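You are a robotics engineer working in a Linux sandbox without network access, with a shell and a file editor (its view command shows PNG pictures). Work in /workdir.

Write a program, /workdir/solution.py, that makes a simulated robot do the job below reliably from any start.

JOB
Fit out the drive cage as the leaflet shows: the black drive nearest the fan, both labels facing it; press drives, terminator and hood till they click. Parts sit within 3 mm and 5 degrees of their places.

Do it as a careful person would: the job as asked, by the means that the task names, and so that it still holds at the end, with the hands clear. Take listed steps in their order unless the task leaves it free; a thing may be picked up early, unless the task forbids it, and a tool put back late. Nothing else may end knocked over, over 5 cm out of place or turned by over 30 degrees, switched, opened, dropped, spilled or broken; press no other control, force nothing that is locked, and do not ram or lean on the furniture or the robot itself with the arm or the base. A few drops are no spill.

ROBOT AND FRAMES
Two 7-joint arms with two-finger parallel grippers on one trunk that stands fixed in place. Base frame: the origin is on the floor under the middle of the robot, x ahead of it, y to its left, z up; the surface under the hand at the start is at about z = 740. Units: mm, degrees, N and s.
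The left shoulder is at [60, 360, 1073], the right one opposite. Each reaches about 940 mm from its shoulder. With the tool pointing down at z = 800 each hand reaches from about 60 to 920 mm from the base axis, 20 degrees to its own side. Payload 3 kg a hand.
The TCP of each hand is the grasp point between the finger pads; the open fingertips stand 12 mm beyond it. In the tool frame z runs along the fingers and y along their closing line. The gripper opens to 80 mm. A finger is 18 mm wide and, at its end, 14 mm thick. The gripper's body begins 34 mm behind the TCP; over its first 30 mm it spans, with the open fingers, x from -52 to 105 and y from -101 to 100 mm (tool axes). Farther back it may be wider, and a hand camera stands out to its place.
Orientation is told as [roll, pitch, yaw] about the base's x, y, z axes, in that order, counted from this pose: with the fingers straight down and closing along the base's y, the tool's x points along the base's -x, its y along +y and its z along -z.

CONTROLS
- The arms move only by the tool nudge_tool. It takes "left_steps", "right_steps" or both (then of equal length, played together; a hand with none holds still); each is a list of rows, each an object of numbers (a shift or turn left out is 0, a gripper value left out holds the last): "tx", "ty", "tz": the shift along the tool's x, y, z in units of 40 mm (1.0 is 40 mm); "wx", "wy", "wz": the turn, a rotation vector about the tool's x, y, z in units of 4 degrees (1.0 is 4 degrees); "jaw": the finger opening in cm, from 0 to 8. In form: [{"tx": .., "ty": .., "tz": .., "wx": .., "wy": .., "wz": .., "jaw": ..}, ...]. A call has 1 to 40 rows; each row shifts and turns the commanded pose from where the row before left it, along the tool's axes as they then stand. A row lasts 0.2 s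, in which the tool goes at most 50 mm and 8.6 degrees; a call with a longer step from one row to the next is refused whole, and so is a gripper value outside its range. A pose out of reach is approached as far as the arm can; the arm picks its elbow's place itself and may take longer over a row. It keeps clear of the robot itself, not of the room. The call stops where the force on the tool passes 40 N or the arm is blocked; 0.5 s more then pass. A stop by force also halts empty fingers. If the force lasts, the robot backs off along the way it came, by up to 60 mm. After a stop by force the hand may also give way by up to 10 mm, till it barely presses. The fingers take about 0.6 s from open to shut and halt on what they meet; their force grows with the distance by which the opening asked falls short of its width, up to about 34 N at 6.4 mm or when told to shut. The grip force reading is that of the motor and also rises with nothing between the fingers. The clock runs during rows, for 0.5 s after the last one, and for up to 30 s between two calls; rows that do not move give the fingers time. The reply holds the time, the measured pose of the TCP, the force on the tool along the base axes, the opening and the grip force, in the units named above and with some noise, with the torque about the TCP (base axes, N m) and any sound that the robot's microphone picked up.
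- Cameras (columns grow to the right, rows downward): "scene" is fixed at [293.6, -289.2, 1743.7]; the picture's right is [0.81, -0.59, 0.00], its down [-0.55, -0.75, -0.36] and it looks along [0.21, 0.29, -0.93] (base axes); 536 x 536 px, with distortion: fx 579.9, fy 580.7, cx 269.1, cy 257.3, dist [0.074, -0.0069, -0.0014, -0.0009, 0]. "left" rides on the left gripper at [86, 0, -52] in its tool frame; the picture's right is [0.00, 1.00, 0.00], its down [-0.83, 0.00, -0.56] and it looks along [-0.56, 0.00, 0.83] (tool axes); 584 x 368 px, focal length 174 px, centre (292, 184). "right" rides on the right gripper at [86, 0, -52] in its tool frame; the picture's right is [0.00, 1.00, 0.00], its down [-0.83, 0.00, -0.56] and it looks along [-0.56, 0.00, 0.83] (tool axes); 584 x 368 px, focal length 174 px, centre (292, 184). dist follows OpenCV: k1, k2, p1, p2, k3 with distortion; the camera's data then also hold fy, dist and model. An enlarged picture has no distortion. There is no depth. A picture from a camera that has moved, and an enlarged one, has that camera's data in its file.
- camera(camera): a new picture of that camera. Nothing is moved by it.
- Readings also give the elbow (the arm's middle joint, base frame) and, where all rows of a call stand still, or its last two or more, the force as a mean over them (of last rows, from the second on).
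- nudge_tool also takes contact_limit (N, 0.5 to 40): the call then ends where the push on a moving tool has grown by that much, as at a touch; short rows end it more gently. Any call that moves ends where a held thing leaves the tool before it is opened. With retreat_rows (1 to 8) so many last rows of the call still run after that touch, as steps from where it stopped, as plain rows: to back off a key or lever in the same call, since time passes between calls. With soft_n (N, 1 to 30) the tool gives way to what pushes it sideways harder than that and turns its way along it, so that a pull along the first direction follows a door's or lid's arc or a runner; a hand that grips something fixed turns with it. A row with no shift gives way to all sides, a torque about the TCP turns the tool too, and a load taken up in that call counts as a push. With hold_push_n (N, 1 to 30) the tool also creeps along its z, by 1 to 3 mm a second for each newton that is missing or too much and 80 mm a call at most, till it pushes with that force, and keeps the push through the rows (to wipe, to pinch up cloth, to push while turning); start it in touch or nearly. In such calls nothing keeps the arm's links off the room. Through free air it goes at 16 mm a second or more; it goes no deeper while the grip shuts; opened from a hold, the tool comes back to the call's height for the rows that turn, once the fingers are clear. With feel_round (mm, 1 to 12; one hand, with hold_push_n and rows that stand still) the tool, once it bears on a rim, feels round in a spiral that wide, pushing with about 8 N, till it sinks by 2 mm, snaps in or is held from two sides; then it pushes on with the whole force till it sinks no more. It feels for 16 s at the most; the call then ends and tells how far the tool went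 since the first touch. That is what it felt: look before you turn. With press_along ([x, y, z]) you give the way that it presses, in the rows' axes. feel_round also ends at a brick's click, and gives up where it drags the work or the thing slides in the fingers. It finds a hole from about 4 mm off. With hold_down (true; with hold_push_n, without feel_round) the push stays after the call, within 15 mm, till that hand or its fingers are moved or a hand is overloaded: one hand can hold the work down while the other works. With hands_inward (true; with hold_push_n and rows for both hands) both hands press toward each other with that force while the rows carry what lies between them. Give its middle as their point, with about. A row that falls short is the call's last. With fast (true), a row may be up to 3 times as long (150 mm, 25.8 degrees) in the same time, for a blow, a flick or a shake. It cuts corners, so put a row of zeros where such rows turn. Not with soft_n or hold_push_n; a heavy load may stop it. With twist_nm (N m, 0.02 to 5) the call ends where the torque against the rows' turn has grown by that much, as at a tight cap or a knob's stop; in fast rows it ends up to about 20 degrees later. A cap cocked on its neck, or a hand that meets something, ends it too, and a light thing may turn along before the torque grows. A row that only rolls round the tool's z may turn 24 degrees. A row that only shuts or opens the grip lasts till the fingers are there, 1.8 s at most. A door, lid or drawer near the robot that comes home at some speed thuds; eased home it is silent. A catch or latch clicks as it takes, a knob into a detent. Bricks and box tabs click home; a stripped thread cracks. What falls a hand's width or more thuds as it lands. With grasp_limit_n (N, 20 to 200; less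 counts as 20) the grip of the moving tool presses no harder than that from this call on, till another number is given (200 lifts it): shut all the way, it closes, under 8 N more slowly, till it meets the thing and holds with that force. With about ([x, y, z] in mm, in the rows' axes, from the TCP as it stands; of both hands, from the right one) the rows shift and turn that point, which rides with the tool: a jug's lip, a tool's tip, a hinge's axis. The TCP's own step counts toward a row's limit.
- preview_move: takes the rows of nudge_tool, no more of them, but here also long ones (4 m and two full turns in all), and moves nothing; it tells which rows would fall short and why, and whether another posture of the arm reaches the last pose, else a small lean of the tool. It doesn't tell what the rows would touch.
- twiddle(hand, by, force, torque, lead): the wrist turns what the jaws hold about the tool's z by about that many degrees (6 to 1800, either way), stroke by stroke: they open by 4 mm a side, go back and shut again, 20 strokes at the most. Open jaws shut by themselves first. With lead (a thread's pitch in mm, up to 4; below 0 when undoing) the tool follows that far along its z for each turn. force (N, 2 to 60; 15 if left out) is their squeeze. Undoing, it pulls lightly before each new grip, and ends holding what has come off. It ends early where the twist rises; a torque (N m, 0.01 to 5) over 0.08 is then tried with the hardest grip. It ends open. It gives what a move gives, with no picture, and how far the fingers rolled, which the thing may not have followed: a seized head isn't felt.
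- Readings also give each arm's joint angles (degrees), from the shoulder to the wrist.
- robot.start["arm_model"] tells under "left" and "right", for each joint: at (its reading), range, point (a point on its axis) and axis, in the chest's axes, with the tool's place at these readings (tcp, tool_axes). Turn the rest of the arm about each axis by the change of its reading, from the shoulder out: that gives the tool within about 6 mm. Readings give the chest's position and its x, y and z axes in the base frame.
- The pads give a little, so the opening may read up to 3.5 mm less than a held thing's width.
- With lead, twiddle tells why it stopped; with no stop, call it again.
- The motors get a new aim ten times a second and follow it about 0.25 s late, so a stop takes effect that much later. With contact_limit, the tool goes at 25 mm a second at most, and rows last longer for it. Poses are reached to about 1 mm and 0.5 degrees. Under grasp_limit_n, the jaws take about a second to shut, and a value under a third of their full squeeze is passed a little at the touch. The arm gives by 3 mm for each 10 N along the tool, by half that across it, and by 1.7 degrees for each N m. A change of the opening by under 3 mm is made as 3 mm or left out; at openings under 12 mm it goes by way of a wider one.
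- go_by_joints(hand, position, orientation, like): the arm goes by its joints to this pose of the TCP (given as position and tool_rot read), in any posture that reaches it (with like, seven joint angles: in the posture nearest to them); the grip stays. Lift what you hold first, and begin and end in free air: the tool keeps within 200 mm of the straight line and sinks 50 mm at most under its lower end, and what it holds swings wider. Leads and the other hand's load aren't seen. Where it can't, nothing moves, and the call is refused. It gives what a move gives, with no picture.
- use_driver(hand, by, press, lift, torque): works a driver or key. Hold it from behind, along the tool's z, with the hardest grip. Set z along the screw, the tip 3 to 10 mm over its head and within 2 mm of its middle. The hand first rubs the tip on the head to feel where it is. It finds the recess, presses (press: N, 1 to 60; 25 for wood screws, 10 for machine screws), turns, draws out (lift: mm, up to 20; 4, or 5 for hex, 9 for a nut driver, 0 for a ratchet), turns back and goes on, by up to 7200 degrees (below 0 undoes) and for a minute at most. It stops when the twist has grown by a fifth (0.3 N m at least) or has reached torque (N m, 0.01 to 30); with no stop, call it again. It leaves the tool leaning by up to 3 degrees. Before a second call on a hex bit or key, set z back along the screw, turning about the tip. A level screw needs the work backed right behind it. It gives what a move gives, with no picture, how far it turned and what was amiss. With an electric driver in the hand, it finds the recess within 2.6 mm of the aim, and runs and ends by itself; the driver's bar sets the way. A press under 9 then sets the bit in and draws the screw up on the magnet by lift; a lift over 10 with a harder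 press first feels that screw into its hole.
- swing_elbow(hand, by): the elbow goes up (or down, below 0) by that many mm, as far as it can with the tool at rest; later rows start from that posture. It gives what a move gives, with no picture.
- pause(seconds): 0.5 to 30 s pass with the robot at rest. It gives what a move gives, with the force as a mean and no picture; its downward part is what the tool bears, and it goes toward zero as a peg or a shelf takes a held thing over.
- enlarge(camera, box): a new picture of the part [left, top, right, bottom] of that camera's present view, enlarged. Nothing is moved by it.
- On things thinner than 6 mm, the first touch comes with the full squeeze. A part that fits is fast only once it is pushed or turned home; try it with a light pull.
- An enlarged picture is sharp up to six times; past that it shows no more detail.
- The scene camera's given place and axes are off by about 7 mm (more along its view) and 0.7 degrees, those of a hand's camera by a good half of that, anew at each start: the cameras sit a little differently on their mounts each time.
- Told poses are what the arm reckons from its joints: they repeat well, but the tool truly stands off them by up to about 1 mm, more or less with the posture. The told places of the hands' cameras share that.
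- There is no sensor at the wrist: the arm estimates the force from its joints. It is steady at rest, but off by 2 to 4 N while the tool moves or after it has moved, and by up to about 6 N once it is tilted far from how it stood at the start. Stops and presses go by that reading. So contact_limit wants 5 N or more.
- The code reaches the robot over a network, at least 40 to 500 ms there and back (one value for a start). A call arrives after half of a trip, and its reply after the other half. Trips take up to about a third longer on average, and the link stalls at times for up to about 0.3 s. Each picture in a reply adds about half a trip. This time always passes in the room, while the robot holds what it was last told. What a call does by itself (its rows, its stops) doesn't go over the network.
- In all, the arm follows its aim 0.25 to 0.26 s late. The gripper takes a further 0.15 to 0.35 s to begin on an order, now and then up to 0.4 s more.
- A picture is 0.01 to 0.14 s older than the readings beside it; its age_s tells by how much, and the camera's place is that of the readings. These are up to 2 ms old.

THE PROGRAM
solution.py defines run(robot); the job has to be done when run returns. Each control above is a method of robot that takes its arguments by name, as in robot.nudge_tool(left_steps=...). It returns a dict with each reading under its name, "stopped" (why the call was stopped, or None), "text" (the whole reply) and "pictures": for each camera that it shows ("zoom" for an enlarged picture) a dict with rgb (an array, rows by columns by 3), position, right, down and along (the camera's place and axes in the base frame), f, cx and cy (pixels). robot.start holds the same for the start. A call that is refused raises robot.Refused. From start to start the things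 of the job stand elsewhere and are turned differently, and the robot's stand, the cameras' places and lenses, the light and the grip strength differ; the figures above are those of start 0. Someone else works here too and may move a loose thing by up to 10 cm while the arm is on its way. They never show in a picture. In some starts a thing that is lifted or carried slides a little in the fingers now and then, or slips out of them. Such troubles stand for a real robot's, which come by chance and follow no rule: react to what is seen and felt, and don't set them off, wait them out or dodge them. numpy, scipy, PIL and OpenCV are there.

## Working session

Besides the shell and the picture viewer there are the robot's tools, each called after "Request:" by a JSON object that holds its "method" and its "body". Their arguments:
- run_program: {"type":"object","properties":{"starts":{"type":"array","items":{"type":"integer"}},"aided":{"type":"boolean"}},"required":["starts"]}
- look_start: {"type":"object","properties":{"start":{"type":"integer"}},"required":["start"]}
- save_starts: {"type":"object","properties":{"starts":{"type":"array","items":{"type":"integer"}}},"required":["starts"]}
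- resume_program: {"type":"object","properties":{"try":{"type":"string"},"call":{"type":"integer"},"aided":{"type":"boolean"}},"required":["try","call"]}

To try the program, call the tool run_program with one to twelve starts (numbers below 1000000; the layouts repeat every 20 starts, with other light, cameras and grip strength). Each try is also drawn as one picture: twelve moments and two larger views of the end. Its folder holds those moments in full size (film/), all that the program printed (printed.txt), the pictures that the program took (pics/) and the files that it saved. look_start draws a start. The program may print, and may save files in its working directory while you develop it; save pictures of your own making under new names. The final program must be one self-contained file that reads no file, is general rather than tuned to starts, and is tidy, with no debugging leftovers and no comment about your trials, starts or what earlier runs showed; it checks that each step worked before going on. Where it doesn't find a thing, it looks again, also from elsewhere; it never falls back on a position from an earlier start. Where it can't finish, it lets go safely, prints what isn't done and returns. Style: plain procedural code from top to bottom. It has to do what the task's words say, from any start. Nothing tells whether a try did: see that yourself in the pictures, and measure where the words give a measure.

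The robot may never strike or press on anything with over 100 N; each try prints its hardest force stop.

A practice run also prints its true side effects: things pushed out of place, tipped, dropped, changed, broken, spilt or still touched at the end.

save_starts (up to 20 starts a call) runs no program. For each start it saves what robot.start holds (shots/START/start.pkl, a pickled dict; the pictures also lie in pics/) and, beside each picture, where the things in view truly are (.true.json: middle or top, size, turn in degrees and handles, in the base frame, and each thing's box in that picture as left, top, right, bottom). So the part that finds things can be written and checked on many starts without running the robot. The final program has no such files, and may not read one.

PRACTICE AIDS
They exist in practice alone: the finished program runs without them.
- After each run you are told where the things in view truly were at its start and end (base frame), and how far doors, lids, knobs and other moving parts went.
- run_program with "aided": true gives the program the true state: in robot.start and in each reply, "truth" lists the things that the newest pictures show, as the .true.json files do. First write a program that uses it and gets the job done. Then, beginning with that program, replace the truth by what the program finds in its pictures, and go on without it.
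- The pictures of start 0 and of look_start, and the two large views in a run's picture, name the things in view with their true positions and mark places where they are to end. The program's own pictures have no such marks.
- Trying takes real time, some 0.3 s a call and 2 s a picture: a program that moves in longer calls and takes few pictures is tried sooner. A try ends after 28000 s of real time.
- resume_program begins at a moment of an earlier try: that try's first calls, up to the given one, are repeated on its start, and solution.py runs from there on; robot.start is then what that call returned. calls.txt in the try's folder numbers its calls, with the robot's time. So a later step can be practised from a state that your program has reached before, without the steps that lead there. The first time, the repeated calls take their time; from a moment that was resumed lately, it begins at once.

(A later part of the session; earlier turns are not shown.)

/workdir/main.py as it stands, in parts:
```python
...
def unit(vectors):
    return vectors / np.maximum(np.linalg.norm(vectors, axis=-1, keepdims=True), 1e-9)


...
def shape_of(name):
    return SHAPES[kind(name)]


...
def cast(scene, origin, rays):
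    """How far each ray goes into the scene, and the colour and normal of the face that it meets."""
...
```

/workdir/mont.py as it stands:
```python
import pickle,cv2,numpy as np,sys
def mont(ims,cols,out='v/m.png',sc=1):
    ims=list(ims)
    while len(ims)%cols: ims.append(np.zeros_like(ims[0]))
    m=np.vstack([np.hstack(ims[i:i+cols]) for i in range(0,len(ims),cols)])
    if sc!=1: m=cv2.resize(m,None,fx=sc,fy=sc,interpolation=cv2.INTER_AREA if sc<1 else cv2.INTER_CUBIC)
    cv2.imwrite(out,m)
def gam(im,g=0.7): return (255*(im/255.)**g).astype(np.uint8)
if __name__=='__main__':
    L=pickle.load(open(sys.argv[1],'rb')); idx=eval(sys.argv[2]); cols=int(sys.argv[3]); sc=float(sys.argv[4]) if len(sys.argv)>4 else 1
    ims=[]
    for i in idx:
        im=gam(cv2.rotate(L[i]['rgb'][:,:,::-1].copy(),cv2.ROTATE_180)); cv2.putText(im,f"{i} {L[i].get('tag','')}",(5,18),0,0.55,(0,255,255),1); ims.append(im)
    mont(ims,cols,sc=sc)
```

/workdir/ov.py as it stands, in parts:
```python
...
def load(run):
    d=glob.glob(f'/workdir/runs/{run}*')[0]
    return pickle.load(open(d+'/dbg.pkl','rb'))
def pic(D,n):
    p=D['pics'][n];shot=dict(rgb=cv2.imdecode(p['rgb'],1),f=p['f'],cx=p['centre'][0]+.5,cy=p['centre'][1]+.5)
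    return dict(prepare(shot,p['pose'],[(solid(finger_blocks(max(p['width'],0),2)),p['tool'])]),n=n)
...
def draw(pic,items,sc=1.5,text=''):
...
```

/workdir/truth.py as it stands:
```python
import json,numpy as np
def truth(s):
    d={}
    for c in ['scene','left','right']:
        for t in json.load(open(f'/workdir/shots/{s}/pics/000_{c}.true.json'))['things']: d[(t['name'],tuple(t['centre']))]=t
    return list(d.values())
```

Request:
{"method": "run_program", "body": {"starts": [60,61,62,63,64,65,66,68,69,71,73,76], "aided": true}}

```text
start 60: the program ran to its end; ended at 862 s after 386 calls; force stops 0; side effects: none; picture: runs/020_start60/film.png
truly, at the start (base frame, mm): drive cage middle [627.0, -92.0, 812.0], turned 69.0 degrees; guide rail middle [594.0, 268.0, 823.0], turned 91.0 degrees; guide rail middle [595.0, 216.0, 823.0], turned 91.0 degrees; guide rail middle [596.0, 164.0, 823.0], turned -89.0 degrees; guide rail middle [597.0, 112.0, 823.0], turned -89.0 degrees; fan cassette middle [507.0, 240.0, 801.0], turned -89.0 degrees; dust filter middle [509.0, 136.0, 801.0], turned -89.0 degrees; silver disk drive middle [658.0, -334.0, 828.0], turned -93.0 degrees; black disk drive middle [598.0, -331.0, 828.0], turned -93.0 degrees; terminator middle [528.0, -429.0, 771.0], turned -93.0 degrees; cage hood middle [508.0, -326.0, 777.0], turned -93.0 degrees; drive holder middle [572.0, -359.0, 765.0], turned -93.0 degrees; rail holder middle [558.0, 189.0, 762.0], turned -89.0 degrees; drive cage leaflet middle [898.0, 25.0, 873.0], turned -92.0 degrees
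truly, at the end (base frame, mm): drive cage middle [627.0, -92.0, 812.0], turned 69.0 degrees; guide rail middle [547.0, -143.0, 833.0], turned -111.0 degrees; guide rail middle [630.0, -65.0, 833.0], turned 69.0 degrees; guide rail middle [583.0, -47.0, 833.0], turned 69.0 degrees; guide rail middle [593.0, -161.0, 833.0], turned -111.0 degrees; fan cassette middle [652.0, -127.0, 836.0], turned 69.0 degrees; dust filter middle [670.0, -134.0, 836.0], turned 69.0 degrees; silver disk drive middle [565.0, -95.0, 830.0], turned 69.0 degrees; black disk drive middle [612.0, -112.0, 830.0], turned 69.0 degrees; terminator middle [708.0, -34.0, 775.0], turned 69.0 degrees; cage hood middle [588.0, -103.0, 904.0], turned -111.0 degrees; drive holder middle [572.0, -359.0, 765.0], turned -93.0 degrees
The cage is fitted out.
real s 757 pics 81 clicks 4

start 61: the program ran to its end; ended at 593 s after 354 calls; force stops 0; side effects: none; picture: runs/020_start61/film.png
truly, at the start (base frame, mm): drive cage middle [674.0, -81.0, 812.0], turned -91.0 degrees; guide rail middle [714.0, 266.0, 823.0], turned 83.0 degrees; guide rail middle [708.0, 215.0, 823.0], turned 83.0 degrees; guide rail middle [701.0, 163.0, 823.0], turned -97.0 degrees; guide rail middle [695.0, 112.0, 823.0], turned -97.0 degrees; fan cassette middle [623.0, 251.0, 801.0], turned -97.0 degrees; dust filter middle [611.0, 148.0, 801.0], turned -97.0 degrees; silver disk drive middle [742.0, -290.0, 828.0], turned -79.0 degrees; black disk drive middle [683.0, -302.0, 828.0], turned -79.0 degrees; terminator middle [640.0, -415.0, 771.0], turned -79.0 degrees; cage hood middle [557.0, -288.0, 775.0], turned -79.0 degrees; drive holder middle [665.0, -336.0, 765.0], turned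 -79.0 degrees
truly, at the end (base frame, mm): drive cage middle [674.0, -81.0, 812.0], turned -91.0 degrees; guide rail middle [683.0, -5.0, 833.0], turned 89.0 degrees; guide rail middle [732.0, -6.0, 833.0], turned 89.0 degrees; guide rail middle [681.0, -108.0, 833.0], turned -91.0 degrees; guide rail middle [731.0, -109.0, 833.0], turned -91.0 degrees; fan cassette middle [639.0, -56.0, 836.0], turned -91.0 degrees; dust filter middle [620.0, -55.0, 836.0], turned -91.0 degrees; silver disk drive middle [732.0, -57.0, 830.0], turned -91.0 degrees; black disk drive middle [682.0, -56.0, 830.0], turned -91.0 degrees; terminator middle [618.0, -163.0, 775.0], turned -91.0 degrees; cage hood middle [707.0, -57.0, 904.0], turned -91.0 degrees
The cage is fitted out.
real s 582 pics 78 clicks 4

start 62: the program ran to its end; ended at 651 s after 370 calls; force stops 0; side effects: none; picture: runs/020_start62/film.png
truly, at the start (base frame, mm): drive cage middle [693.0, -99.0, 812.0], turned -84.0 degrees; guide rail middle [708.0, 218.0, 823.0], turned 90.0 degrees; guide rail middle [708.0, 166.0, 823.0], turned 90.0 degrees; guide rail middle [708.0, 114.0, 823.0], turned -90.0 degrees; guide rail middle [708.0, 62.0, 823.0], turned -90.0 degrees; fan cassette middle [620.0, 192.0, 801.0], turned -90.0 degrees; dust filter middle [620.0, 88.0, 801.0], turned -90.0 degrees; silver disk drive middle [740.0, -354.0, 828.0], turned -97.0 degrees; black disk drive middle [681.0, -347.0, 828.0], turned -97.0 degrees; terminator middle [605.0, -440.0, 771.0], turned -97.0 degrees; cage hood middle [536.0, -334.0, 777.0], turned 72.0 degrees; rail holder middle [670.0, 140.0, 762.0], turned -90.0 degrees; drive holder middle [653.0, -374.0, 765.0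], turned -97.0 degrees
truly, at the end (base frame, mm): drive cage middle [693.0, -99.0, 812.0], turned -84.0 degrees; guide rail middle [692.0, -22.0, 833.0], turned 96.0 degrees; guide rail middle [742.0, -17.0, 833.0], turned 96.0 degrees; guide rail middle [703.0, -125.0, 833.0], turned -84.0 degrees; guide rail middle [753.0, -119.0, 833.0], turned -84.0 degrees; fan cassette middle [655.0, -78.0, 836.0], turned -84.0 degrees; dust filter middle [636.0, -80.0, 836.0], turned -84.0 degrees; silver disk drive middle [748.0, -68.0, 830.0], turned -84.0 degrees; black disk drive middle [698.0, -73.0, 830.0], turned -84.0 degrees; terminator middle [647.0, -187.0, 775.0], turned -85.0 degrees; cage hood middle [723.0, -71.0, 904.0], turned 96.0 degrees
The cage is fitted out.
real s 632 pics 81 clicks 4

start 63: the program ran to its end; ended at 747 s after 394 calls; force stops 0; side effects: none; picture: runs/020_start63/film.png
truly, at the start (base frame, mm): drive cage middle [727.0, 30.0, 812.0], turned 74.0 degrees; guide rail middle [708.0, 368.0, 823.0], turned 90.0 degrees; guide rail middle [708.0, 316.0, 823.0], turned 90.0 degrees; guide rail middle [708.0, 264.0, 823.0], turned -90.0 degrees; guide rail middle [708.0, 212.0, 823.0], turned -90.0 degrees; fan cassette middle [620.0, 342.0, 801.0], turned -90.0 degrees; dust filter middle [620.0, 238.0, 801.0], turned -90.0 degrees; silver disk drive middle [774.0, -200.0, 828.0], turned -85.0 degrees; black disk drive middle [714.0, -206.0, 828.0], turned -85.0 degrees; terminator middle [660.0, -313.0, 771.0], turned -85.0 degrees; cage hood middle [625.0, -214.0, 777.0], turned -85.0 degrees; drive holder middle [693.0, -238.0, 765.0], turned -85.0 degrees; rail holder middle [670.0, 290.0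, 762.0], turned -90.0 degrees
truly, at the end (base frame, mm): drive cage middle [727.0, 30.0, 812.0], turned 74.0 degrees; guide rail middle [728.0, 57.0, 833.0], turned 74.0 degrees; guide rail middle [680.0, 70.0, 833.0], turned 74.0 degrees; guide rail middle [652.0, -29.0, 833.0], turned -106.0 degrees; guide rail middle [699.0, -42.0, 833.0], turned -106.0 degrees; fan cassette middle [754.0, -4.0, 836.0], turned 74.0 degrees; dust filter middle [773.0, -9.0, 836.0], turned 74.0 degrees; silver disk drive middle [665.0, 21.0, 830.0], turned 74.0 degrees; black disk drive middle [713.0, 7.0, 830.0], turned 74.0 degrees; terminator middle [802.0, 94.0, 775.0], turned 74.0 degrees; cage hood middle [689.0, 14.0, 904.0], turned -106.0 degrees
The cage is fitted out.
real s 689 pics 81 clicks 4

start 64: the program ran to its end; ended at 645 s after 359 calls; force stops 0; side effects: none; picture: runs/020_start64/film.png
truly, at the start (base frame, mm): drive cage middle [573.0, -129.0, 812.0], turned -163.0 degrees; guide rail middle [592.0, 217.0, 823.0], turned 89.0 degrees; guide rail middle [591.0, 165.0, 823.0], turned 89.0 degrees; guide rail middle [590.0, 113.0, 823.0], turned -91.0 degrees; guide rail middle [589.0, 61.0, 823.0], turned -91.0 degrees; fan cassette middle [504.0, 193.0, 801.0], turned -91.0 degrees; dust filter middle [502.0, 89.0, 801.0], turned -91.0 degrees; silver disk drive middle [645.0, -357.0, 828.0], turned -95.0 degrees; black disk drive middle [585.0, -352.0, 828.0], turned -95.0 degrees; terminator middle [513.0, -449.0, 771.0], turned -95.0 degrees; cage hood middle [461.0, -342.0, 777.0], turned 13.0 degrees; rail holder middle [553.0, 140.0, 762.0], turned -91.0 degrees; drive holder middle [559.0, -380.0, 765.0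], turned -95.0 degrees; drive cage leaflet middle [900.0, -74.0, 873.0], turned -109.0 degrees
truly, at the end (base frame, mm): drive cage middle [574.0, -129.0, 812.0], turned -163.0 degrees; guide rail middle [550.0, -144.0, 833.0], turned -163.0 degrees; guide rail middle [565.0, -192.0, 833.0], turned -163.0 degrees; guide rail middle [649.0, -114.0, 833.0], turned 17.0 degrees; guide rail middle [663.0, -161.0, 833.0], turned 17.0 degrees; fan cassette middle [587.0, -88.0, 836.0], turned -163.0 degrees; dust filter middle [581.0, -69.0, 836.0], turned -163.0 degrees; silver disk drive middle [614.0, -176.0, 830.0], turned -163.0 degrees; black disk drive middle [599.0, -129.0, 830.0], turned -163.0 degrees; terminator middle [478.0, -102.0, 775.0], turned -162.0 degrees; cage hood middle [607.0, -152.0, 904.0], turned 17.0 degrees; drive holder middle [559.0, -380.0, 765.0], turned -95.0 degrees
The cage is fitted out.
real s 610 pics 79 clicks 4

start 65: the program ran to its end; ended at 702 s after 362 calls; force stops 0; side effects: none; picture: runs/020_start65/film.png
truly, at the start (base frame, mm): drive cage middle [759.0, -144.0, 812.0], turned -12.0 degrees; guide rail middle [753.0, 218.0, 823.0], turned 88.0 degrees; guide rail middle [751.0, 166.0, 823.0], turned 88.0 degrees; guide rail middle [749.0, 114.0, 823.0], turned -92.0 degrees; guide rail middle [747.0, 62.0, 823.0], turned -92.0 degrees; fan cassette middle [664.0, 196.0, 801.0], turned -92.0 degrees; dust filter middle [660.0, 92.0, 801.0], turned -92.0 degrees; silver disk drive middle [806.0, -376.0, 828.0], turned -86.0 degrees; black disk drive middle [747.0, -380.0, 828.0], turned -86.0 degrees; terminator middle [690.0, -487.0, 771.0], turned -86.0 degrees; cage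 hood middle [629.0, -379.0, 777.0], turned 105.0 degrees; rail holder middle [712.0, 142.0, 762.0], turned -92.0 degrees; drive holder middle [725.0, -412.0, 765.0], turned -86.0 degrees
truly, at the end (base frame, mm): drive cage middle [760.0, -144.0, 812.0], turned -12.0 degrees; guide rail middle [697.0, -72.0, 833.0], turned 168.0 degrees; guide rail middle [686.0, -122.0, 833.0], turned 168.0 degrees; guide rail middle [797.0, -94.0, 833.0], turned -13.0 degrees; guide rail middle [787.0, -143.0, 833.0], turned -12.0 degrees; fan cassette middle [728.0, -174.0, 836.0], turned -12.0 degrees; dust filter middle [723.0, -193.0, 836.0], turned -12.0 degrees; silver disk drive middle [747.0, -83.0, 830.0], turned -12.0 degrees; black disk drive middle [737.0, -132.0, 830.0], turned -12.0 degrees; terminator middle [829.0, -216.0, 775.0], turned -12.0 degrees; cage hood middle [742.0, -108.0, 904.0], turned -12.0 degrees
The cage is fitted out.
real s 665 pics 80 clicks 4

start 66: the program ran to its end; ended at 220 s after 122 calls; force stops 0; side effects: none; picture: runs/020_start66/film.png
truly, at the start (base frame, mm): drive cage middle [605.0, -65.0, 812.0], turned -7.0 degrees; guide rail middle [594.0, 316.0, 823.0], turned 80.0 degrees; guide rail middle [585.0, 265.0, 823.0], turned 80.0 degrees; guide rail middle [576.0, 213.0, 823.0], turned -100.0 degrees; guide rail middle [566.0, 162.0, 823.0], turned -100.0 degrees; fan cassette middle [503.0, 306.0, 801.0], turned -100.0 degrees; dust filter middle [484.0, 204.0, 801.0], turned -100.0 degrees; silver disk drive middle [635.0, -259.0, 828.0], turned -90.0 degrees; black disk drive middle [575.0, -258.0, 828.0], turned -90.0 degrees; terminator middle [511.0, -360.0, 771.0], turned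 -90.0 degrees; cage hood middle [485.0, -258.0, 777.0], turned -90.0 degrees; drive holder middle [551.0, -288.0, 765.0], turned -90.0 degrees; rail holder middle [543.0, 246.0, 762.0], turned -100.0 degrees
truly, at the end (base frame, mm): drive cage middle [605.0, -65.0, 812.0], turned -7.0 degrees; guide rail middle [631.0, -62.0, 833.0], turned -7.0 degrees; guide rail middle [638.0, -12.0, 833.0], turned -7.0 degrees; guide rail middle [499.0, 114.0, 744.0], turned -46.0 degrees; guide rail middle [566.0, 162.0, 823.0], turned -100.0 degrees; fan cassette middle [503.0, 306.0, 801.0], turned -100.0 degrees; dust filter middle [484.0, 204.0, 801.0], turned -100.0 degrees; silver disk drive middle [635.0, -259.0, 828.0], turned -90.0 degrees; black disk drive middle [575.0, -258.0, 828.0], turned -90.0 degrees; terminator middle [511.0, -360.0, 771.0], turned -90.0 degrees; cage hood middle [485.0, -258.0, 777.0], turned -90.0 degrees; drive holder middle [551.0, -288.0, 765.0], turned -90.0 degrees
the rail 3 slipped out of the fingers; trying again
Giving up: the rail 3 was not found.
Not done: rail 3, rail 4, silver drive, black drive, fan, filter, terminator, hood.
real s 214 pics 38 clicks 0

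start 68: the program ran to its end; ended at 589 s after 347 calls; force stops 0; side effects: none; picture: runs/020_start68/film.png
truly, at the start (base frame, mm): drive cage middle [652.0, -71.0, 812.0], turned -78.0 degrees; guide rail middle [651.0, 269.0, 823.0], turned 81.0 degrees; guide rail middle [643.0, 217.0, 823.0], turned 81.0 degrees; guide rail middle [635.0, 166.0, 823.0], turned -99.0 degrees; guide rail middle [627.0, 114.0, 823.0], turned -99.0 degrees; fan cassette middle [560.0, 257.0, 801.0], turned -99.0 degrees; dust filter middle [544.0, 154.0, 801.0], turned -99.0 degrees; silver disk drive middle [685.0, -308.0, 828.0], turned -90.0 degrees; black disk drive middle [625.0, -308.0, 828.0], turned -90.0 degrees; terminator middle [562.0, -411.0, 771.0], turned -90.0 degrees; cage hood middle [515.0, -303.0, 777.0], turned 111.0 degrees; rail holder middle [601.0, 198.0, 762.0], turned -99.0 degrees; drive holder middle [602.0, -338.0, 765.0], turned -90.0 degrees
truly, at the end (base frame, mm): drive cage middle [652.0, -71.0, 812.0], turned -78.0 degrees; guide rail middle [692.0, 15.0, 833.0], turned 102.0 degrees; guide rail middle [643.0, 5.0, 833.0], turned 102.0 degrees; guide rail middle [664.0, -96.0, 833.0], turned -78.0 degrees; guide rail middle [714.0, -85.0, 833.0], turned -78.0 degrees; fan cassette middle [612.0, -54.0, 836.0], turned -78.0 degrees; dust filter middle [593.0, -58.0, 836.0], turned -78.0 degrees; silver disk drive middle [703.0, -35.0, 830.0], turned -78.0 degrees; black disk drive middle [654.0, -46.0, 830.0], turned -78.0 degrees; terminator middle [615.0, -164.0, 775.0], turned -78.0 degrees; cage hood middle [678.0, -40.0, 904.0], turned 102.0 degrees; drive holder middle [601.0, -338.0, 765.0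], turned -90.0 degrees
The cage is fitted out.
real s 585 pics 78 clicks 4

start 69: the program ran to its end; ended at 123 s after 70 calls; force stops 0; side effects: none; picture: runs/020_start69/film.png
truly, at the start (base frame, mm): drive cage middle [619.0, 10.0, 812.0], turned 158.0 degrees; guide rail middle [586.0, 368.0, 823.0], turned 95.0 degrees; guide rail middle [591.0, 316.0, 823.0], turned 95.0 degrees; guide rail middle [596.0, 264.0, 823.0], turned -85.0 degrees; guide rail middle [601.0, 212.0, 823.0], turned -85.0 degrees; fan cassette middle [501.0, 334.0, 801.0], turned -85.0 degrees; dust filter middle [511.0, 230.0, 801.0], turned -85.0 degrees; silver disk drive middle [650.0, -221.0, 828.0], turned -86.0 degrees; black disk drive middle [590.0, -226.0, 828.0], turned -86.0 degrees; terminator middle [534.0, -332.0, 771.0], turned -86.0 degrees; cage hood middle [500.0, -246.0, 777.0], turned 95.0 degrees; rail holder middle [556.0, 287.0, 762.0], turned -85.0 degrees; drive holder middle [568.0, -257.0, 765.0], turned -86.0 degrees
truly, at the end (base frame, mm): drive cage middle [619.0, 10.0, 812.0], turned 158.0 degrees; guide rail middle [527.0, 429.0, 751.0], turned -84.0 degrees; guide rail middle [591.0, 316.0, 823.0], turned 96.0 degrees; guide rail middle [596.0, 264.0, 823.0], turned -85.0 degrees; guide rail middle [601.0, 212.0, 823.0], turned -85.0 degrees; fan cassette middle [501.0, 334.0, 801.0], turned -85.0 degrees; dust filter middle [511.0, 230.0, 801.0], turned -85.0 degrees; silver disk drive middle [650.0, -221.0, 828.0], turned -86.0 degrees; black disk drive middle [590.0, -226.0, 828.0], turned -86.0 degrees; terminator middle [534.0, -332.0, 771.0], turned -86.0 degrees; cage hood middle [500.0, -246.0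, 777.0], turned 95.0 degrees; drive holder middle [568.0, -257.0, 765.0], turned -86.0 degrees
the rail 1 slipped out of the fingers; trying again
Giving up: the rail 1 was not found.
Not done: rail 1, rail 2, rail 3, rail 4, silver drive, black drive, fan, filter, terminator, hood.
real s 129 pics 30 clicks 0

start 71: the program ran to its end; ended at 757 s after 345 calls; force stops 0; side effects: none; picture: runs/020_start71/film.png
truly, at the start (base frame, mm): drive cage middle [682.0, -85.0, 812.0], turned 8.0 degrees; guide rail middle [653.0, 220.0, 823.0], turned 86.0 degrees; guide rail middle [649.0, 168.0, 823.0], turned 86.0 degrees; guide rail middle [646.0, 116.0, 823.0], turned -94.0 degrees; guide rail middle [642.0, 64.0, 823.0], turned -94.0 degrees; fan cassette middle [563.0, 200.0, 801.0], turned -94.0 degrees; dust filter middle [556.0, 96.0, 801.0], turned -94.0 degrees; silver disk drive middle [685.0, -320.0, 828.0], turned -93.0 degrees; black disk drive middle [625.0, -317.0, 828.0], turned -93.0 degrees; terminator middle [556.0, -416.0, 771.0], turned -93.0 degrees; cage hood middle [535.0, -313.0, 777.0], turned -93.0 degrees; drive holder middle [599.0, -346.0, 765.0], turned -93.0 degrees; rail holder middle [609.0, 145.0, 762.0], turned -94.0 degrees
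truly, at the end (base frame, mm): drive cage middle [682.0, -85.0, 812.0], turned 8.0 degrees; guide rail middle [700.0, -25.0, 833.0], turned 8.0 degrees; guide rail middle [598.0, -39.0, 833.0], turned -173.0 degrees; guide rail middle [605.0, -89.0, 833.0], turned -173.0 degrees; guide rail middle [707.0, -75.0, 833.0], turned 8.0 degrees; fan cassette middle [662.0, -123.0, 836.0], turned 8.0 degrees; dust filter middle [664.0, -143.0, 836.0], turned 8.0 degrees; silver disk drive middle [649.0, -32.0, 830.0], turned 7.0 degrees; black disk drive middle [656.0, -81.0, 830.0], turned 7.0 degrees; terminator middle [771.0, -128.0, 775.0], turned 7.0 degrees; cage hood middle [653.0, -57.0, 904.0], turned 8.0 degrees; drive holder middle [599.0, -346.0, 765.0], turned -93.0 degrees
the black drive has clicked, but it does not show clearly in its place
The cage is fitted out.
real s 705 pics 78 clicks 4

start 73: the program ran to its end; ended at 754 s after 395 calls; force stops 0; side effects: none; picture: runs/020_start73/film.png
truly, at the start (base frame, mm): drive cage middle [585.0, 55.0, 812.0], turned 94.0 degrees; guide rail middle [587.0, 417.0, 823.0], turned 78.0 degrees; guide rail middle [577.0, 366.0, 823.0], turned 78.0 degrees; guide rail middle [566.0, 315.0, 823.0], turned -102.0 degrees; guide rail middle [555.0, 264.0, 823.0], turned -102.0 degrees; fan cassette middle [496.0, 409.0, 801.0], turned -102.0 degrees; dust filter middle [474.0, 308.0, 801.0], turned -102.0 degrees; silver disk drive middle [653.0, -173.0, 828.0], turned -85.0 degrees; black disk drive middle [593.0, -179.0, 828.0], turned -85.0 degrees; terminator middle [539.0, -286.0, 771.0], turned -85.0 degrees; cage hood middle [446.0, -193.0, 777.0], turned -118.0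 degrees; drive holder middle [572.0, -211.0, 765.0], turned -85.0 degrees; rail holder middle [534.0, 348.0, 762.0], turned -102.0 degrees
truly, at the end (base frame, mm): drive cage middle [585.0, 55.0, 812.0], turned 94.0 degrees; guide rail middle [583.0, -22.0, 833.0], turned -86.0 degrees; guide rail middle [534.0, -26.0, 833.0], turned -86.0 degrees; guide rail middle [576.0, 81.0, 833.0], turned 94.0 degrees; guide rail middle [526.0, 77.0, 833.0], turned 94.0 degrees; fan cassette middle [622.0, 33.0, 836.0], turned 94.0 degrees; dust filter middle [641.0, 34.0, 836.0], turned 94.0 degrees; silver disk drive middle [530.0, 26.0, 830.0], turned 94.0 degrees; black disk drive middle [580.0, 30.0, 830.0], turned 94.0 degrees; terminator middle [634.0, 142.0, 775.0], turned 94.0 degrees; cage hood middle [555.0, 28.0, 904.0], turned -86.0 degrees; drive holder middle [572.0, -211.0, 765.0], turned -85.0 degrees
The cage is fitted out.
real s 725 pics 83 clicks 4

start 76: the program ran to its end; ended at 666 s after 359 calls; force stops 0; side effects: none; picture: runs/020_start76/film.png
truly, at the start (base frame, mm): drive cage middle [559.0, -38.0, 812.0], turned 122.0 degrees; guide rail middle [557.0, 310.0, 823.0], turned 87.0 degrees; guide rail middle [555.0, 258.0, 823.0], turned 87.0 degrees; guide rail middle [553.0, 206.0, 823.0], turned -93.0 degrees; guide rail middle [550.0, 154.0, 823.0], turned -93.0 degrees; fan cassette middle [468.0, 288.0, 801.0], turned -93.0 degrees; dust filter middle [463.0, 184.0, 801.0], turned -93.0 degrees; silver disk drive middle [605.0, -269.0, 828.0], turned -85.0 degrees; black disk drive middle [545.0, -274.0, 828.0], turned -85.0 degrees; terminator middle [491.0, -382.0, 771.0], turned -85.0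 degrees; cage hood middle [455.0, -283.0, 777.0], turned -85.0 degrees; drive holder middle [524.0, -306.0, 765.0], turned -85.0 degrees; rail holder middle [516.0, 234.0, 762.0], turned -93.0 degrees; drive cage leaflet middle [874.0, -47.0, 873.0], turned -91.0 degrees
truly, at the end (base frame, mm): drive cage middle [559.0, -38.0, 812.0], turned 122.0 degrees; guide rail middle [595.0, -107.0, 833.0], turned -58.0 degrees; guide rail middle [552.0, -134.0, 833.0], turned -58.0 degrees; guide rail middle [539.0, -20.0, 833.0], turned 122.0 degrees; guide rail middle [497.0, -47.0, 833.0], turned 122.0 degrees; fan cassette middle [603.0, -41.0, 836.0], turned 122.0 degrees; dust filter middle [619.0, -30.0, 836.0], turned 123.0 degrees; silver disk drive middle [524.0, -90.0, 830.0], turned 122.0 degrees; black disk drive middle [567.0, -63.0, 830.0], turned 123.0 degrees; terminator middle [561.0, 61.0, 775.0], turned 122.0 degrees; cage hood middle [546.0, -77.0, 904.0], turned -58.0 degrees; drive holder middle [523.0, -306.0, 765.0], turned -85.0 degrees
The cage is fitted out.
real s 640 pics 77 clicks 4
```

```bash
cd /workdir && python3 lg.py 020 .5 | grep -E '##|!|<|NOTSEEN|#[0-9]|thud' | cut -c1-260; grep -B3 -A3 "slipped" runs/020_start66/log.txt | head -12 | cut -c1-300;  grep -B3 -A3 "slipped" runs/020_start69/log.txt | head -12| cut -c1-300
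```

```text
## 020_start60 [386   862] end real 757 clicks 4
 <discover cage@2> cal[0.22,0.16,0.22,0.58,0.15,0.21] <discover drive holder@20> <discover cage@26> cal[0.08,0.11,0.24,0.28,0.67,0.26] <discover rail holder@45>
[99] rail 3: #55:part:rail=0.47 L sink 0.3 ok
[190] black drive: R sink 1.5ppppp *snappppp z-0.15 #108:seat:black drive=0.49 #109:seat:black drive=0.48 ok
## 020_start61 [354   593] end real 582 clicks 4
 <discover cage@2> cal[0.12,0.06,0.09,0.1,0.22,0.18] <discover drive holder@19> #10:take:terminator=0.44 #11:take:hood=0.13 <seek hood@24> <discover cage@27> cal[0.24,0.17,0.41,0.24,0.36,0.19] <discover rail holder@52>
## 020_start62 [370   652] end real 632 clicks 4
 <discover cage@2> cal[0.14,0.16,0.22,0.23,0.18,0.22] <discover drive holder@20> #10:take:terminator=0.47 #11:take:hood=0.31 <seek hood@25> <discover cage@28> cal[0.2,0.28,0.51,0.14,0.17,0.22] <discover rail holder@48>
[80] rail 2: L sink 4.8 sink 5.3 sink -0.5 #60:base:cage=0.48 ok
[195] black drive: R sink 1.6ppppp *snappppp z0.58 #117:seat:black drive=0.44 #118:seat:black drive=0.44 ok
## 020_start63 [394   747] end real 689 clicks 4
 <discover cage@2> cal[0.08,0.28,0.16,0.43,0.21,0.25] <discover drive holder@20> <discover cage@25> cal[0.08,0.11,0.15,0.2,0.31,0.12] <discover rail holder@46>
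## 020_start64 [359   645] end real 610 clicks 4
 <discover cage@2> cal[0.28,0.25,0.1,0.19,0.06,0.48] <discover drive holder@21> #11:take:hood=0.17 <seek hood@26> <discover cage@29> cal[0.12,0.23,0.37,0.32,0.18,0.09] <discover rail holder@53>
[196] black drive: R sink 1.7ppppp *snappppp z0.01 #109:seat:black drive=0.39 #110:seat:black drive=0.39 ok
## 020_start65 [362   702] end real 665 clicks 4
 <discover cage@2> cal[0.33,0.26,0.34,0.21,0.21,0.25] <discover drive holder@22> #11:take:hood=0.18 <seek hood@28> <discover cage@31> cal[0.12,0.06,0.2,0.16,0.25,0.15] <discover rail holder@50>
[193] black drive: R sink 1.7ppppp *snappppp z0.3 #118:seat:black drive=0.48 ok
## 020_start66 [122   219] end real 214 clicks 0
 <discover cage@2> cal[0.37,0.04,0.25,0.35,0.2,0.16] <discover drive holder@19> <discover cage@24> cal[0.11,0.13,0.28,0.18,0.52,0.37] <discover rail holder@41>
[93] rail 3: L !!104[stopped in row 17 (left hand): the held thing left the tool; the commanded pose is now the measured one {'hear] *thud !104[ the rail 3 slipped out of the fingers] <seek rail 3@104>
## 020_start68 [347   589] end real 585 clicks 4
 <discover cage@2> cal[0.16,0.13,0.12,0.2,0.13,0.22] <discover drive holder@20> #11:take:hood=0.14 <seek hood@25> <discover cage@28> cal[0.06,0.17,0.23,0.19,0.17,0.09] <discover rail holder@48>
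[184] black drive: R sink 2.0ppppp *snappppp z0.77 #109:seat:black drive=0.48 #110:seat:black drive=0.49 ok
## 020_start69 [ 70   123] end real 129 clicks 0
 <discover cage@2> cal[0.19,0.17,0.2,0.2,0.2,0.11] <discover drive holder@20> <discover cage@25> cal[0.11,0.18,0.26,0.1,0.2,0.13] <discover rail holder@43>
[48] rail 1: L !!58[stopped in row 11 (left hand): the held thing left the tool; the commanded pose is now the measured one {'hear] *thud !58[ the rail 1 slipped out of the fingers] <seek rail 1@58> #30:seek:rail=0.42
## 020_start71 [345   757] end real 705 clicks 4
 <discover cage@2> cal[0.13,0.11,0.21,0.18,0.15,0.23] <discover drive holder@20> <discover cage@25> cal[0.11,0.09,0.12,0.2,0.25,0.11] <discover rail holder@45>
[118] rail 4: R sink 0.0 #81:seat:rail=0.48 ok
[177] black drive: R sink 0.8ppppp *snappppp z-0.46 #108:seat:black drive=0.34 #109:seat:black drive=0.44 #111:seat:black drive=0.41 #112:seat:black drive=0.41 #114:seat:black drive=0.44 #115:seat:black drive=0.42 NOTSEEN
## 020_start73 [395   754] end real 725 clicks 4
 <discover cage@2> cal[0.16,0.15,0.16,0.08,0.29,0.07] <discover drive holder@18> #11:take:hood=0.21 <seek hood@23> <discover cage@26> cal[0.16,0.2,0.25,0.13,0.29,0.15] <discover rail holder@55>
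## 020_start76 [359   666] end real 640 clicks 4
 <discover cage@2> cal[0.12,0.13,0.22,0.09,0.21,0.15] <discover drive holder@21> <discover cage@26> cal[0.1,0.11,0.17,0.11,0.2,0.11] <discover rail holder@43>
[183] black drive: R sink 1.0pppp *snappppp z-0.27 #108:seat:black drive=0.41 #109:seat:black drive=0.41 ok
[ 98   173]   fit#56 part_stands rail pic34 f=564 share=0.72 d= [ 0.05  1.61  1.82  0.55 -0.11  0.29]
[103   184]   pick -> ('left', 'w', 3.4, 'F', [0.5, -0.1, -0.1], array([ -2.  ,  -0.41, 141.19,   0.  ,  -0.1 , -90.  ]), 'sag', 0, [0, 9, 16, 129, -4, 42, 8])
[104   188]   nudge left 20  F [1.7, 0.3, 1.4] w 0.0 z 1070.1 !!stopped in row 17 (left hand): the held thing left the tool; the commanded pose is now the measured one {'heard': 'thud'}
[104   188] TROUBLE in insert the rail 3 slipped out of the fingers
[104   188] TROUBLE in install the rail 3 slipped out of the fingers
[104   188] seek rail 3
[108   192]   best_match -> ('rail', 13, array([525.42, -49.86, 754.34,  -1.38,  -3.46,  -7.24]), 0.21)
[112   199]   best_match -> ('rail', 13, array([631.74,  10.  , 748.02,   2.77,  -2.74, -96.65]), 0.29)
[ 52    85]   fit#28 part_stands rail pic24 f=590 share=0.73 d= [-0.46 -0.06  0.6  -0.41 -0.08 -0.43]
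[ 57    97]   pick -> ('left', 'w', 3.2, 'F', [0.7, -0.6, -0.7], array([ -2.  ,   0.42, 141.4 ,   0.  ,  -0.11,  90.  ]), 'sag', 0, [0, 8, -2, 131, 1, 42, 4])
[ 58   100]   nudge left 24  F [-0.4, -0.4, -0.4] w 0.0 z 1068.2 !!stopped in row 11 (left hand): the held thing left the tool; the commanded pose is now the measured one {'heard': 'thud'}
[ 58   100] TROUBLE in insert the rail 1 slipped out of the fingers
[ 58   100] TROUBLE in install the rail 1 slipped out of the fingers
[ 58   100] seek rail 1
[ 60   102]   best_match -> ('rail', 13, array([ 600.62,  261.38,  741.57,   -1.43,   -2.44, -105.59]), 0.34)
[ 62   106]   best_match -> ('rail', 13, array([ 593.11,  272.61,  740.16,   -1.79,    0.61, -107.84]), 0.19)
```

```bash
cd /workdir && cat > c1.py <<'E'
from ov import *
C=pickle.load(open('lost.pkl','rb'))
for i,c in enumerate(C):
    t=c['t'];print(i,c['run'][9:],c['name'][:6],c['hand'][0],(c['pose'][:3,3]-(0,0,740)).round().astype(int).tolist(),None if not t else ((np.array(t['centre'])-c['pose'][:3,3])[:2].round().astype(int).tolist(),round(t['centre'][2]-740),t['tilt']),end=' | ')
print(C[0]['t'])
ims=[]
for i in (0,7,20):
    c=C[i]
    for n in c['pics']: ims.append(draw(pic(dict(pics=c['P']),n),[],.8,f"{i} {c['name']}"))
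mont(ims,4)
E
python3 c1.py
```

```text
0 40 rail 2 l [627, -29, 188] ([75, 331], 4, 90) | 1 40 rail 3 l [583, -47, 188] ([0, 0], 93, 0) | 2 40 rail 4 r [594, -126, 189] ([-3, 107], 79, 14) | 3 40 silver r [611, -215, 196] ([-81, 39], 52, 90) | 4 40 black  r [613, -112, 196] ([6, -134], 51, 90) | 5 40 fan r [534, 173, 188] ([-72, 90], 28, 100) | 6 40 filter r [671, -136, 189] ([-2, 1], 96, 0) | 7 40 termin r [511, -5, 195] ([-350, -627], -732, 90) | 8 40 hood r [588, -103, 188] ([-1, -5], 168, 4) | 9 41 rail 1 l [685, 16, 187] ([6, 8], 71, 15) | 10 41 rail 2 l [732, -7, 187] ([41, 91], 8, 93) | 11 41 rail 3 l [681, -95, 186] ([-111, 135], 8, 90) | 12 41 rail 4 r [706, 48, 187] ([84, 32], 4, 90) | 13 41 silver r [741, -256, 195] ([1, -34], 88, 0) | 14 41 black  r [683, -58, 194] ([-1, 2], 91, 0) | 15 41 fan l [640, -55, 186] ([32, 285], 46, 90) | 16 41 filter l [618, -44, 186] ([-16, 123], 29, 76) | 17 41 termin r [629, -288, 193] ([9, -102], 29, 0) | 18 41 hood r [566, -280, 196] ([-2, -10], 35, 6) | 19 42 rail 2 l [725, 75, 188] ([-14, 196], 30, 112) | 20 42 rail 3 r [703, -122, 188] ([-5, 9], 93, 4) | 21 42 rail 4 r [752, -117, 189] ([-46, -88], 11, 90) | 22 42 silver r [745, -103, 196] ([76, -157], 28, 90) | 23 42 black  r [691, -175, 195] ([-65, -60], 36, 99) | 24 42 fan l [622, 181, 188] ([-2, 14], 67, 11) | 25 42 filter l [635, -78, 187] ([-120, 32], 3, 90) | 26 42 termin r [648, -185, 194] ([-21, 56], 26, 0) | 27 42 hood r [686, -123, 190] ([-72, -81], 75, 16) | 28 43 rail 1 l [727, 56, 187] ([6, 27], 78, 15) | 29 43 rail 2 l [679, 70, 187] ([35, 78], 22, 81) | 30 43 rail 3 l [650, -28, 187] ([1, 17], 93, 10) | 31 43 rail 4 l [698, -41, 187] ([1, -1], 93, 0) | 32 43 silver r [759, -170, 194] ([18, -35], 100, 6) | 33 43 black  r [714, -51, 195] ([-10, -84], 54, 57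) | 34 43 fan l [699, 137, 186] ([-178, 30], 12, 90) | 35 43 filter l [672, 152, 187] ([43, -18], 27, 99) | 36 43 termin r [632, 56, 193] ([-49, -169], 8, 90) | 37 43 hood r [653, -117, 187] ([-230, 196], -713, 180) | 38 45 rail 2 l [687, -122, 188] ([-128, -126], 4, 90) | 39 45 rail 3 r [768, 40, 188] None | 40 45 silver r [772, -200, 195] ([92, -12], 28, 90) | 41 45 black  r [738, -132, 194] ([94, -142], 60, 104) | 42 45 fan r [671, 162, 187] ([-76, 55], 24, 100) | 43 45 filter r [723, -192, 188] ([11, 0], 136, 44) | 44 46 rail 2 l [637, -12, 187] ([1, 0], 93, 0) | 45 46 rail 3 l [530, -48, 189] ([0, -1], 93, 0) | 46 46 rail 4 l [560, 136, 188] ([6, 26], 83, 0) | 47 46 silver r [585, -6, 195] ([7, 128], 76, 157) | 48 46 black  r [580, -56, 195] ([-17, -121], 97, 117) | 49 46 fan l [509, 277, 187] ([-92, 45], 16, 98) | 50 46 filter r [545, -16, 187] ([-12, 103], 50, 15) | 51 46 termin r [526, -343, 194] ([-15, -17], 31, 0) | 52 46 hood r [581, -35, 188] ([-180, -9], 27, 180) | 53 50 black  r [649, -56, 196] ([15, -173], 95, 124) | 54 50 fan l [586, 145, 189] ([107, 74], 34, 72) | 55 50 filter l [572, 114, 190] ([-6, 5], 137, 68) | 56 50 hood r [624, 44, 190] ([-167, -175], 27, 180) | 57 53 rail 2 l [536, 5, 187] ([30, 1], 85, 23) | 58 53 rail 4 l [539, 151, 188] ([6, 73], 46, 64) | 59 53 black  r [587, -57, 196] ([7, -78], 63, 90) | 60 53 fan l [623, 32, 192] ([-1, 1], 96, 0) | 61 53 filter l [643, 35, 189] ([-7, -6], 133, 54) | 62 53 termin r [471, 294, 195] ([5, 2], 46, 14) | 63 53 hood r [556, 29, 189] ([-26, -86], 111, 84) | 64 54 rail 2 l [536, -106, 187] ([48, 25], 82, 29) | 65 54 rail 3 r [589, 139, 187] ([-43, 89], 14, 90) | 66 54 rail 4 r [650, -88, 189] ([32, 231], 4, 90) | 67 54 silver r [587, -122, 196] ([-96, -87], 38, 79) | 68 54 black  r [600, -73, 195] ([-8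, -5], 187, 36) | 69 54 fan l [508, 226, 188] ([-9, 20], 61, 0) | 70 54 filter l [577, 37, 188] ([116, -9], 11, 90) | 71 54 termin r [521, -193, 194] ([3, -93], 29, 0) | 72 54 hood r [593, -98, 188] ([1, 1], 165, 0) | 73 55 black  r [579, -43, 196] ([-60, -47], 41, 80) | 74 55 fan l [552, 2, 189] ([2, 1], 136, 158) | 75 55 filter r [512, 158, 190] ([-55, -116], 8, 92) | 76 55 termin r [593, -202, 195] ([-163, -253], 8, 90) | 77 55 hood r [575, 66, 189] ([-68, -236], 60, 119) | {'name': 'guide rail', 'centre': [702.0, 302.0, 744.0], 'size': [8.0, 33.0, 146.0], 'yaw': 78.0, 'tilt': 90, 'foot_top_z': [740.0, 748.0]}
```

View /workdir/v/m.png

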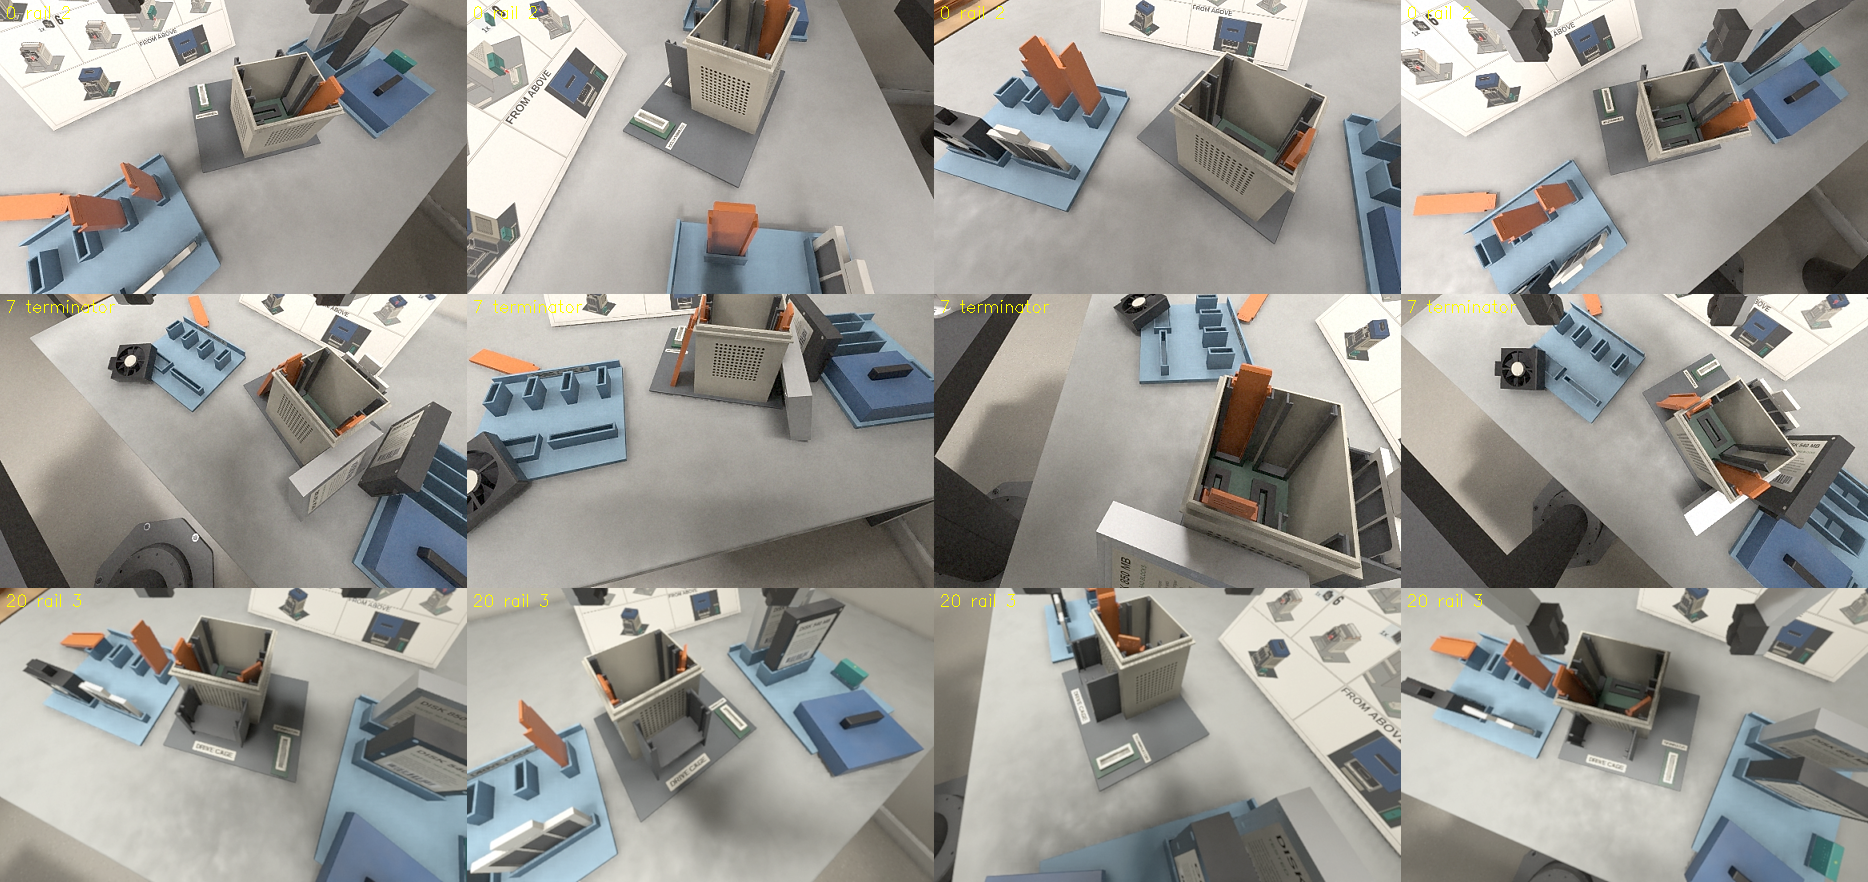

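```bash
cd /workdir && cat > c2.py <<'E'
from ov import *
from truth import truth
import collections
C=pickle.load(open('lost.pkl','rb'))
S=collections.defaultdict(list);meds=[]
seen=set()
for c in C:
    if c['run'] in seen and c['name']!='fan': continue
    seen.add(c['run'])
    for n in c['pics'][:3]:
        P=pic(dict(pics=c['P']),n)
        px=np.stack(np.meshgrid(np.arange(0,584,3),np.arange(0,368,3)),2).reshape(-1,2)
        rays=unit(np.c_[(px-P['centre'])/P['f'],np.ones(len(px))])@P['pose'][:3,:3].T
        sc=[(shape_of(k),p) for k,p in c['world'].items() if k!=c['name']]
        d,face=cast(sc+P['screen'],P['pose'][:3,3],rays)
        im=np.log(cv2.GaussianBlur(P['rgb'].astype(np.float32),(0,0),1)[px[:,1],px[:,0]]+14)
        hit=P['pose'][:3,3]+rays*((740-P['pose'][2,3])/rays[:,2])[:,None]
        tab=np.isinf(d)&(np.linalg.norm(hit[:,:2]-c['world']['cage'][:2,3],axis=1)<220)
        med=np.median(im[tab],0);meds.append(np.exp(med)-14);im=im-med
        S['table',0].append(im[tab][::10])
        for col in set(map(tuple,face[~np.isinf(d),:3])):
            for up in (0,1):
                m=(face[:,:3]==col).all(1)&((face[:,5]>.5)==up)
                S[tuple(int(x) for x in col),up].append(im[m])
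np.set_printoptions(precision=2,suppress=True)
print(np.percentile(meds,[0,50,100],axis=0))
for k in sorted(S,key=str):
    v=np.concatenate(S[k])
    if len(v)<200: continue
    nom=0*v[0] if k[0]=='table' else np.log(np.add(k[0],14)/189.)
    d=v-nom;b=d.mean(1);t=d-b[:,None]
    print(k,len(v),'bright',np.percentile(b,[5,25,50,75,95]),'tint',np.median(t,0),'spread',np.percentile(np.linalg.norm(t-np.median(t,0),axis=1),[50,80]))
for s in range(20):
    T={t['name']:t for t in truth(s)}
    if 'drive cage leaflet' in T: t=T['drive cage leaflet'];print(s,T['drive cage']['centre'][:2],t['centre'],t['size'],t['yaw'],t.get('tilt'),t.get('foot_top_z'))
E
python3 c2.py
```

```text
[[116.19 116.83 108.68]
 [161.97 160.61 152.56]
 [212.77 212.37 207.42]]
('table', 0) 26778 bright [-0.63 -0.14 -0.    0.1   0.28] tint [-0.  0.  0.] spread [0.01 0.01]
((105, 135, 155), 0) 38649 bright [-1.17 -0.71 -0.45 -0.22  0.14] tint [-0.04 -0.01  0.04] spread [0.06 0.17]
((105, 135, 155), 1) 108792 bright [-0.82 -0.16  0.1   0.3   0.52] tint [ 0.   -0.01  0.01] spread [0.02 0.05]
((150, 78, 42), 0) 15799 bright [-0.76 -0.3  -0.06  0.07  0.33] tint [-0.08 -0.04  0.13] spread [0.13 0.25]
((150, 78, 42), 1) 1699 bright [-0.39  0.03  0.26  0.45  0.7 ] tint [-0.08 -0.02  0.11] spread [0.14 0.24]
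((185, 185, 185), 0) 5824 bright [-0.94 -0.7  -0.48 -0.28 -0.06] tint [ 0.  0. -0.] spread [0.03 0.08]
((185, 185, 185), 1) 4249 bright [-0.48 -0.11  0.06  0.21  0.38] tint [-0.   -0.01  0.01] spread [0.01 0.02]
((190, 186, 165), 0) 62899 bright [-1.23 -0.84 -0.62 -0.44 -0.17] tint [-0.   -0.02  0.02] spread [0.02 0.04]
((190, 186, 165), 1) 10431 bright [-0.67 -0.23 -0.03  0.1   0.25] tint [-0.01 -0.02  0.03] spread [0.01 0.03]
((210, 207, 195), 0) 5034 bright [-1.01 -0.65 -0.41 -0.19  0.07] tint [-0.03 -0.01  0.03] spread [0.03 0.07]
((210, 207, 195), 1) 6073 bright [-0.73 -0.17  0.01  0.12  0.31] tint [-0.02 -0.01  0.03] spread [0.03 0.05]
((235, 232, 225), 0) 7045 bright [-1.1  -0.83 -0.64 -0.47 -0.3 ] tint [ 0.   -0.   -0.01] spread [0.03 0.05]
((50, 50, 51), 0) 23430 bright [-0.48 -0.18  0.45  0.93  1.38] tint [ 0.01  0.01 -0.01] spread [0.03 0.12]
((50, 50, 51), 1) 4860 bright [-0.15  0.1   0.24  0.35  0.61] tint [-0. -0.  0.] spread [0.01 0.04]
((60, 85, 68), 0) 343 bright [-0.37 -0.12  0.03  0.17  0.3 ] tint [ 0.04 -0.09  0.05] spread [0.04 0.07]
((60, 85, 68), 1) 3846 bright [-0.58 -0.1   0.14  0.36  0.92] tint [ 0.07 -0.09  0.02] spread [0.05 0.11]
((75, 145, 130), 0) 1248 bright [-0.9  -0.69 -0.46 -0.35 -0.03] tint [-0.1  -0.01  0.12] spread [0.06 0.14]
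((75, 145, 130), 1) 484 bright [-0.41 -0.08  0.03  0.12  0.26] tint [-0.03 -0.02  0.05] spread [0.05 0.13]
((85, 110, 155), 0) 7210 bright [-0.83 -0.55 -0.44 -0.31  0.15] tint [ 0.01  0.01 -0.03] spread [0.07 0.17]
((85, 110, 155), 1) 28517 bright [-0.55 -0.11  0.03  0.15  0.29] tint [-0.02  0.01  0.01] spread [0.05 0.11]
((85, 85, 90), 0) 24139 bright [-1.1  -0.82 -0.6  -0.31  0.27] tint [ 0.    0.01 -0.02] spread [0.03 0.07]
((85, 85, 90), 1) 52806 bright [-0.6  -0.11  0.1   0.23  0.42] tint [-0.01  0.01 -0.  ] spread [0.02 0.03]
0 [627.0, -92.0] [898.0, 25.0, 873.0] [420.0, 193.0, 265.0] -92.0 0 [740.0, 1005.0]
6 [605.0, -65.0] [897.0, -48.0, 873.0] [420.0, 193.0, 265.0] -89.0 0 [740.0, 1005.0]
7 [580.0, -42.0] [920.0, -82.0, 873.0] [420.0, 193.0, 265.0] -93.0 0 [740.0, 1005.0]
9 [619.0, 10.0] [915.0, 122.0, 873.0] [420.0, 193.0, 265.0] -91.0 0 [740.0, 1005.0]
16 [559.0, -38.0] [874.0, -47.0, 873.0] [420.0, 193.0, 265.0] -91.0 0 [740.0, 1005.0]
17 [541.0, -72.0] [851.0, -72.0, 873.0] [420.0, 193.0, 265.0] -81.0 0 [740.0, 1005.0]
```

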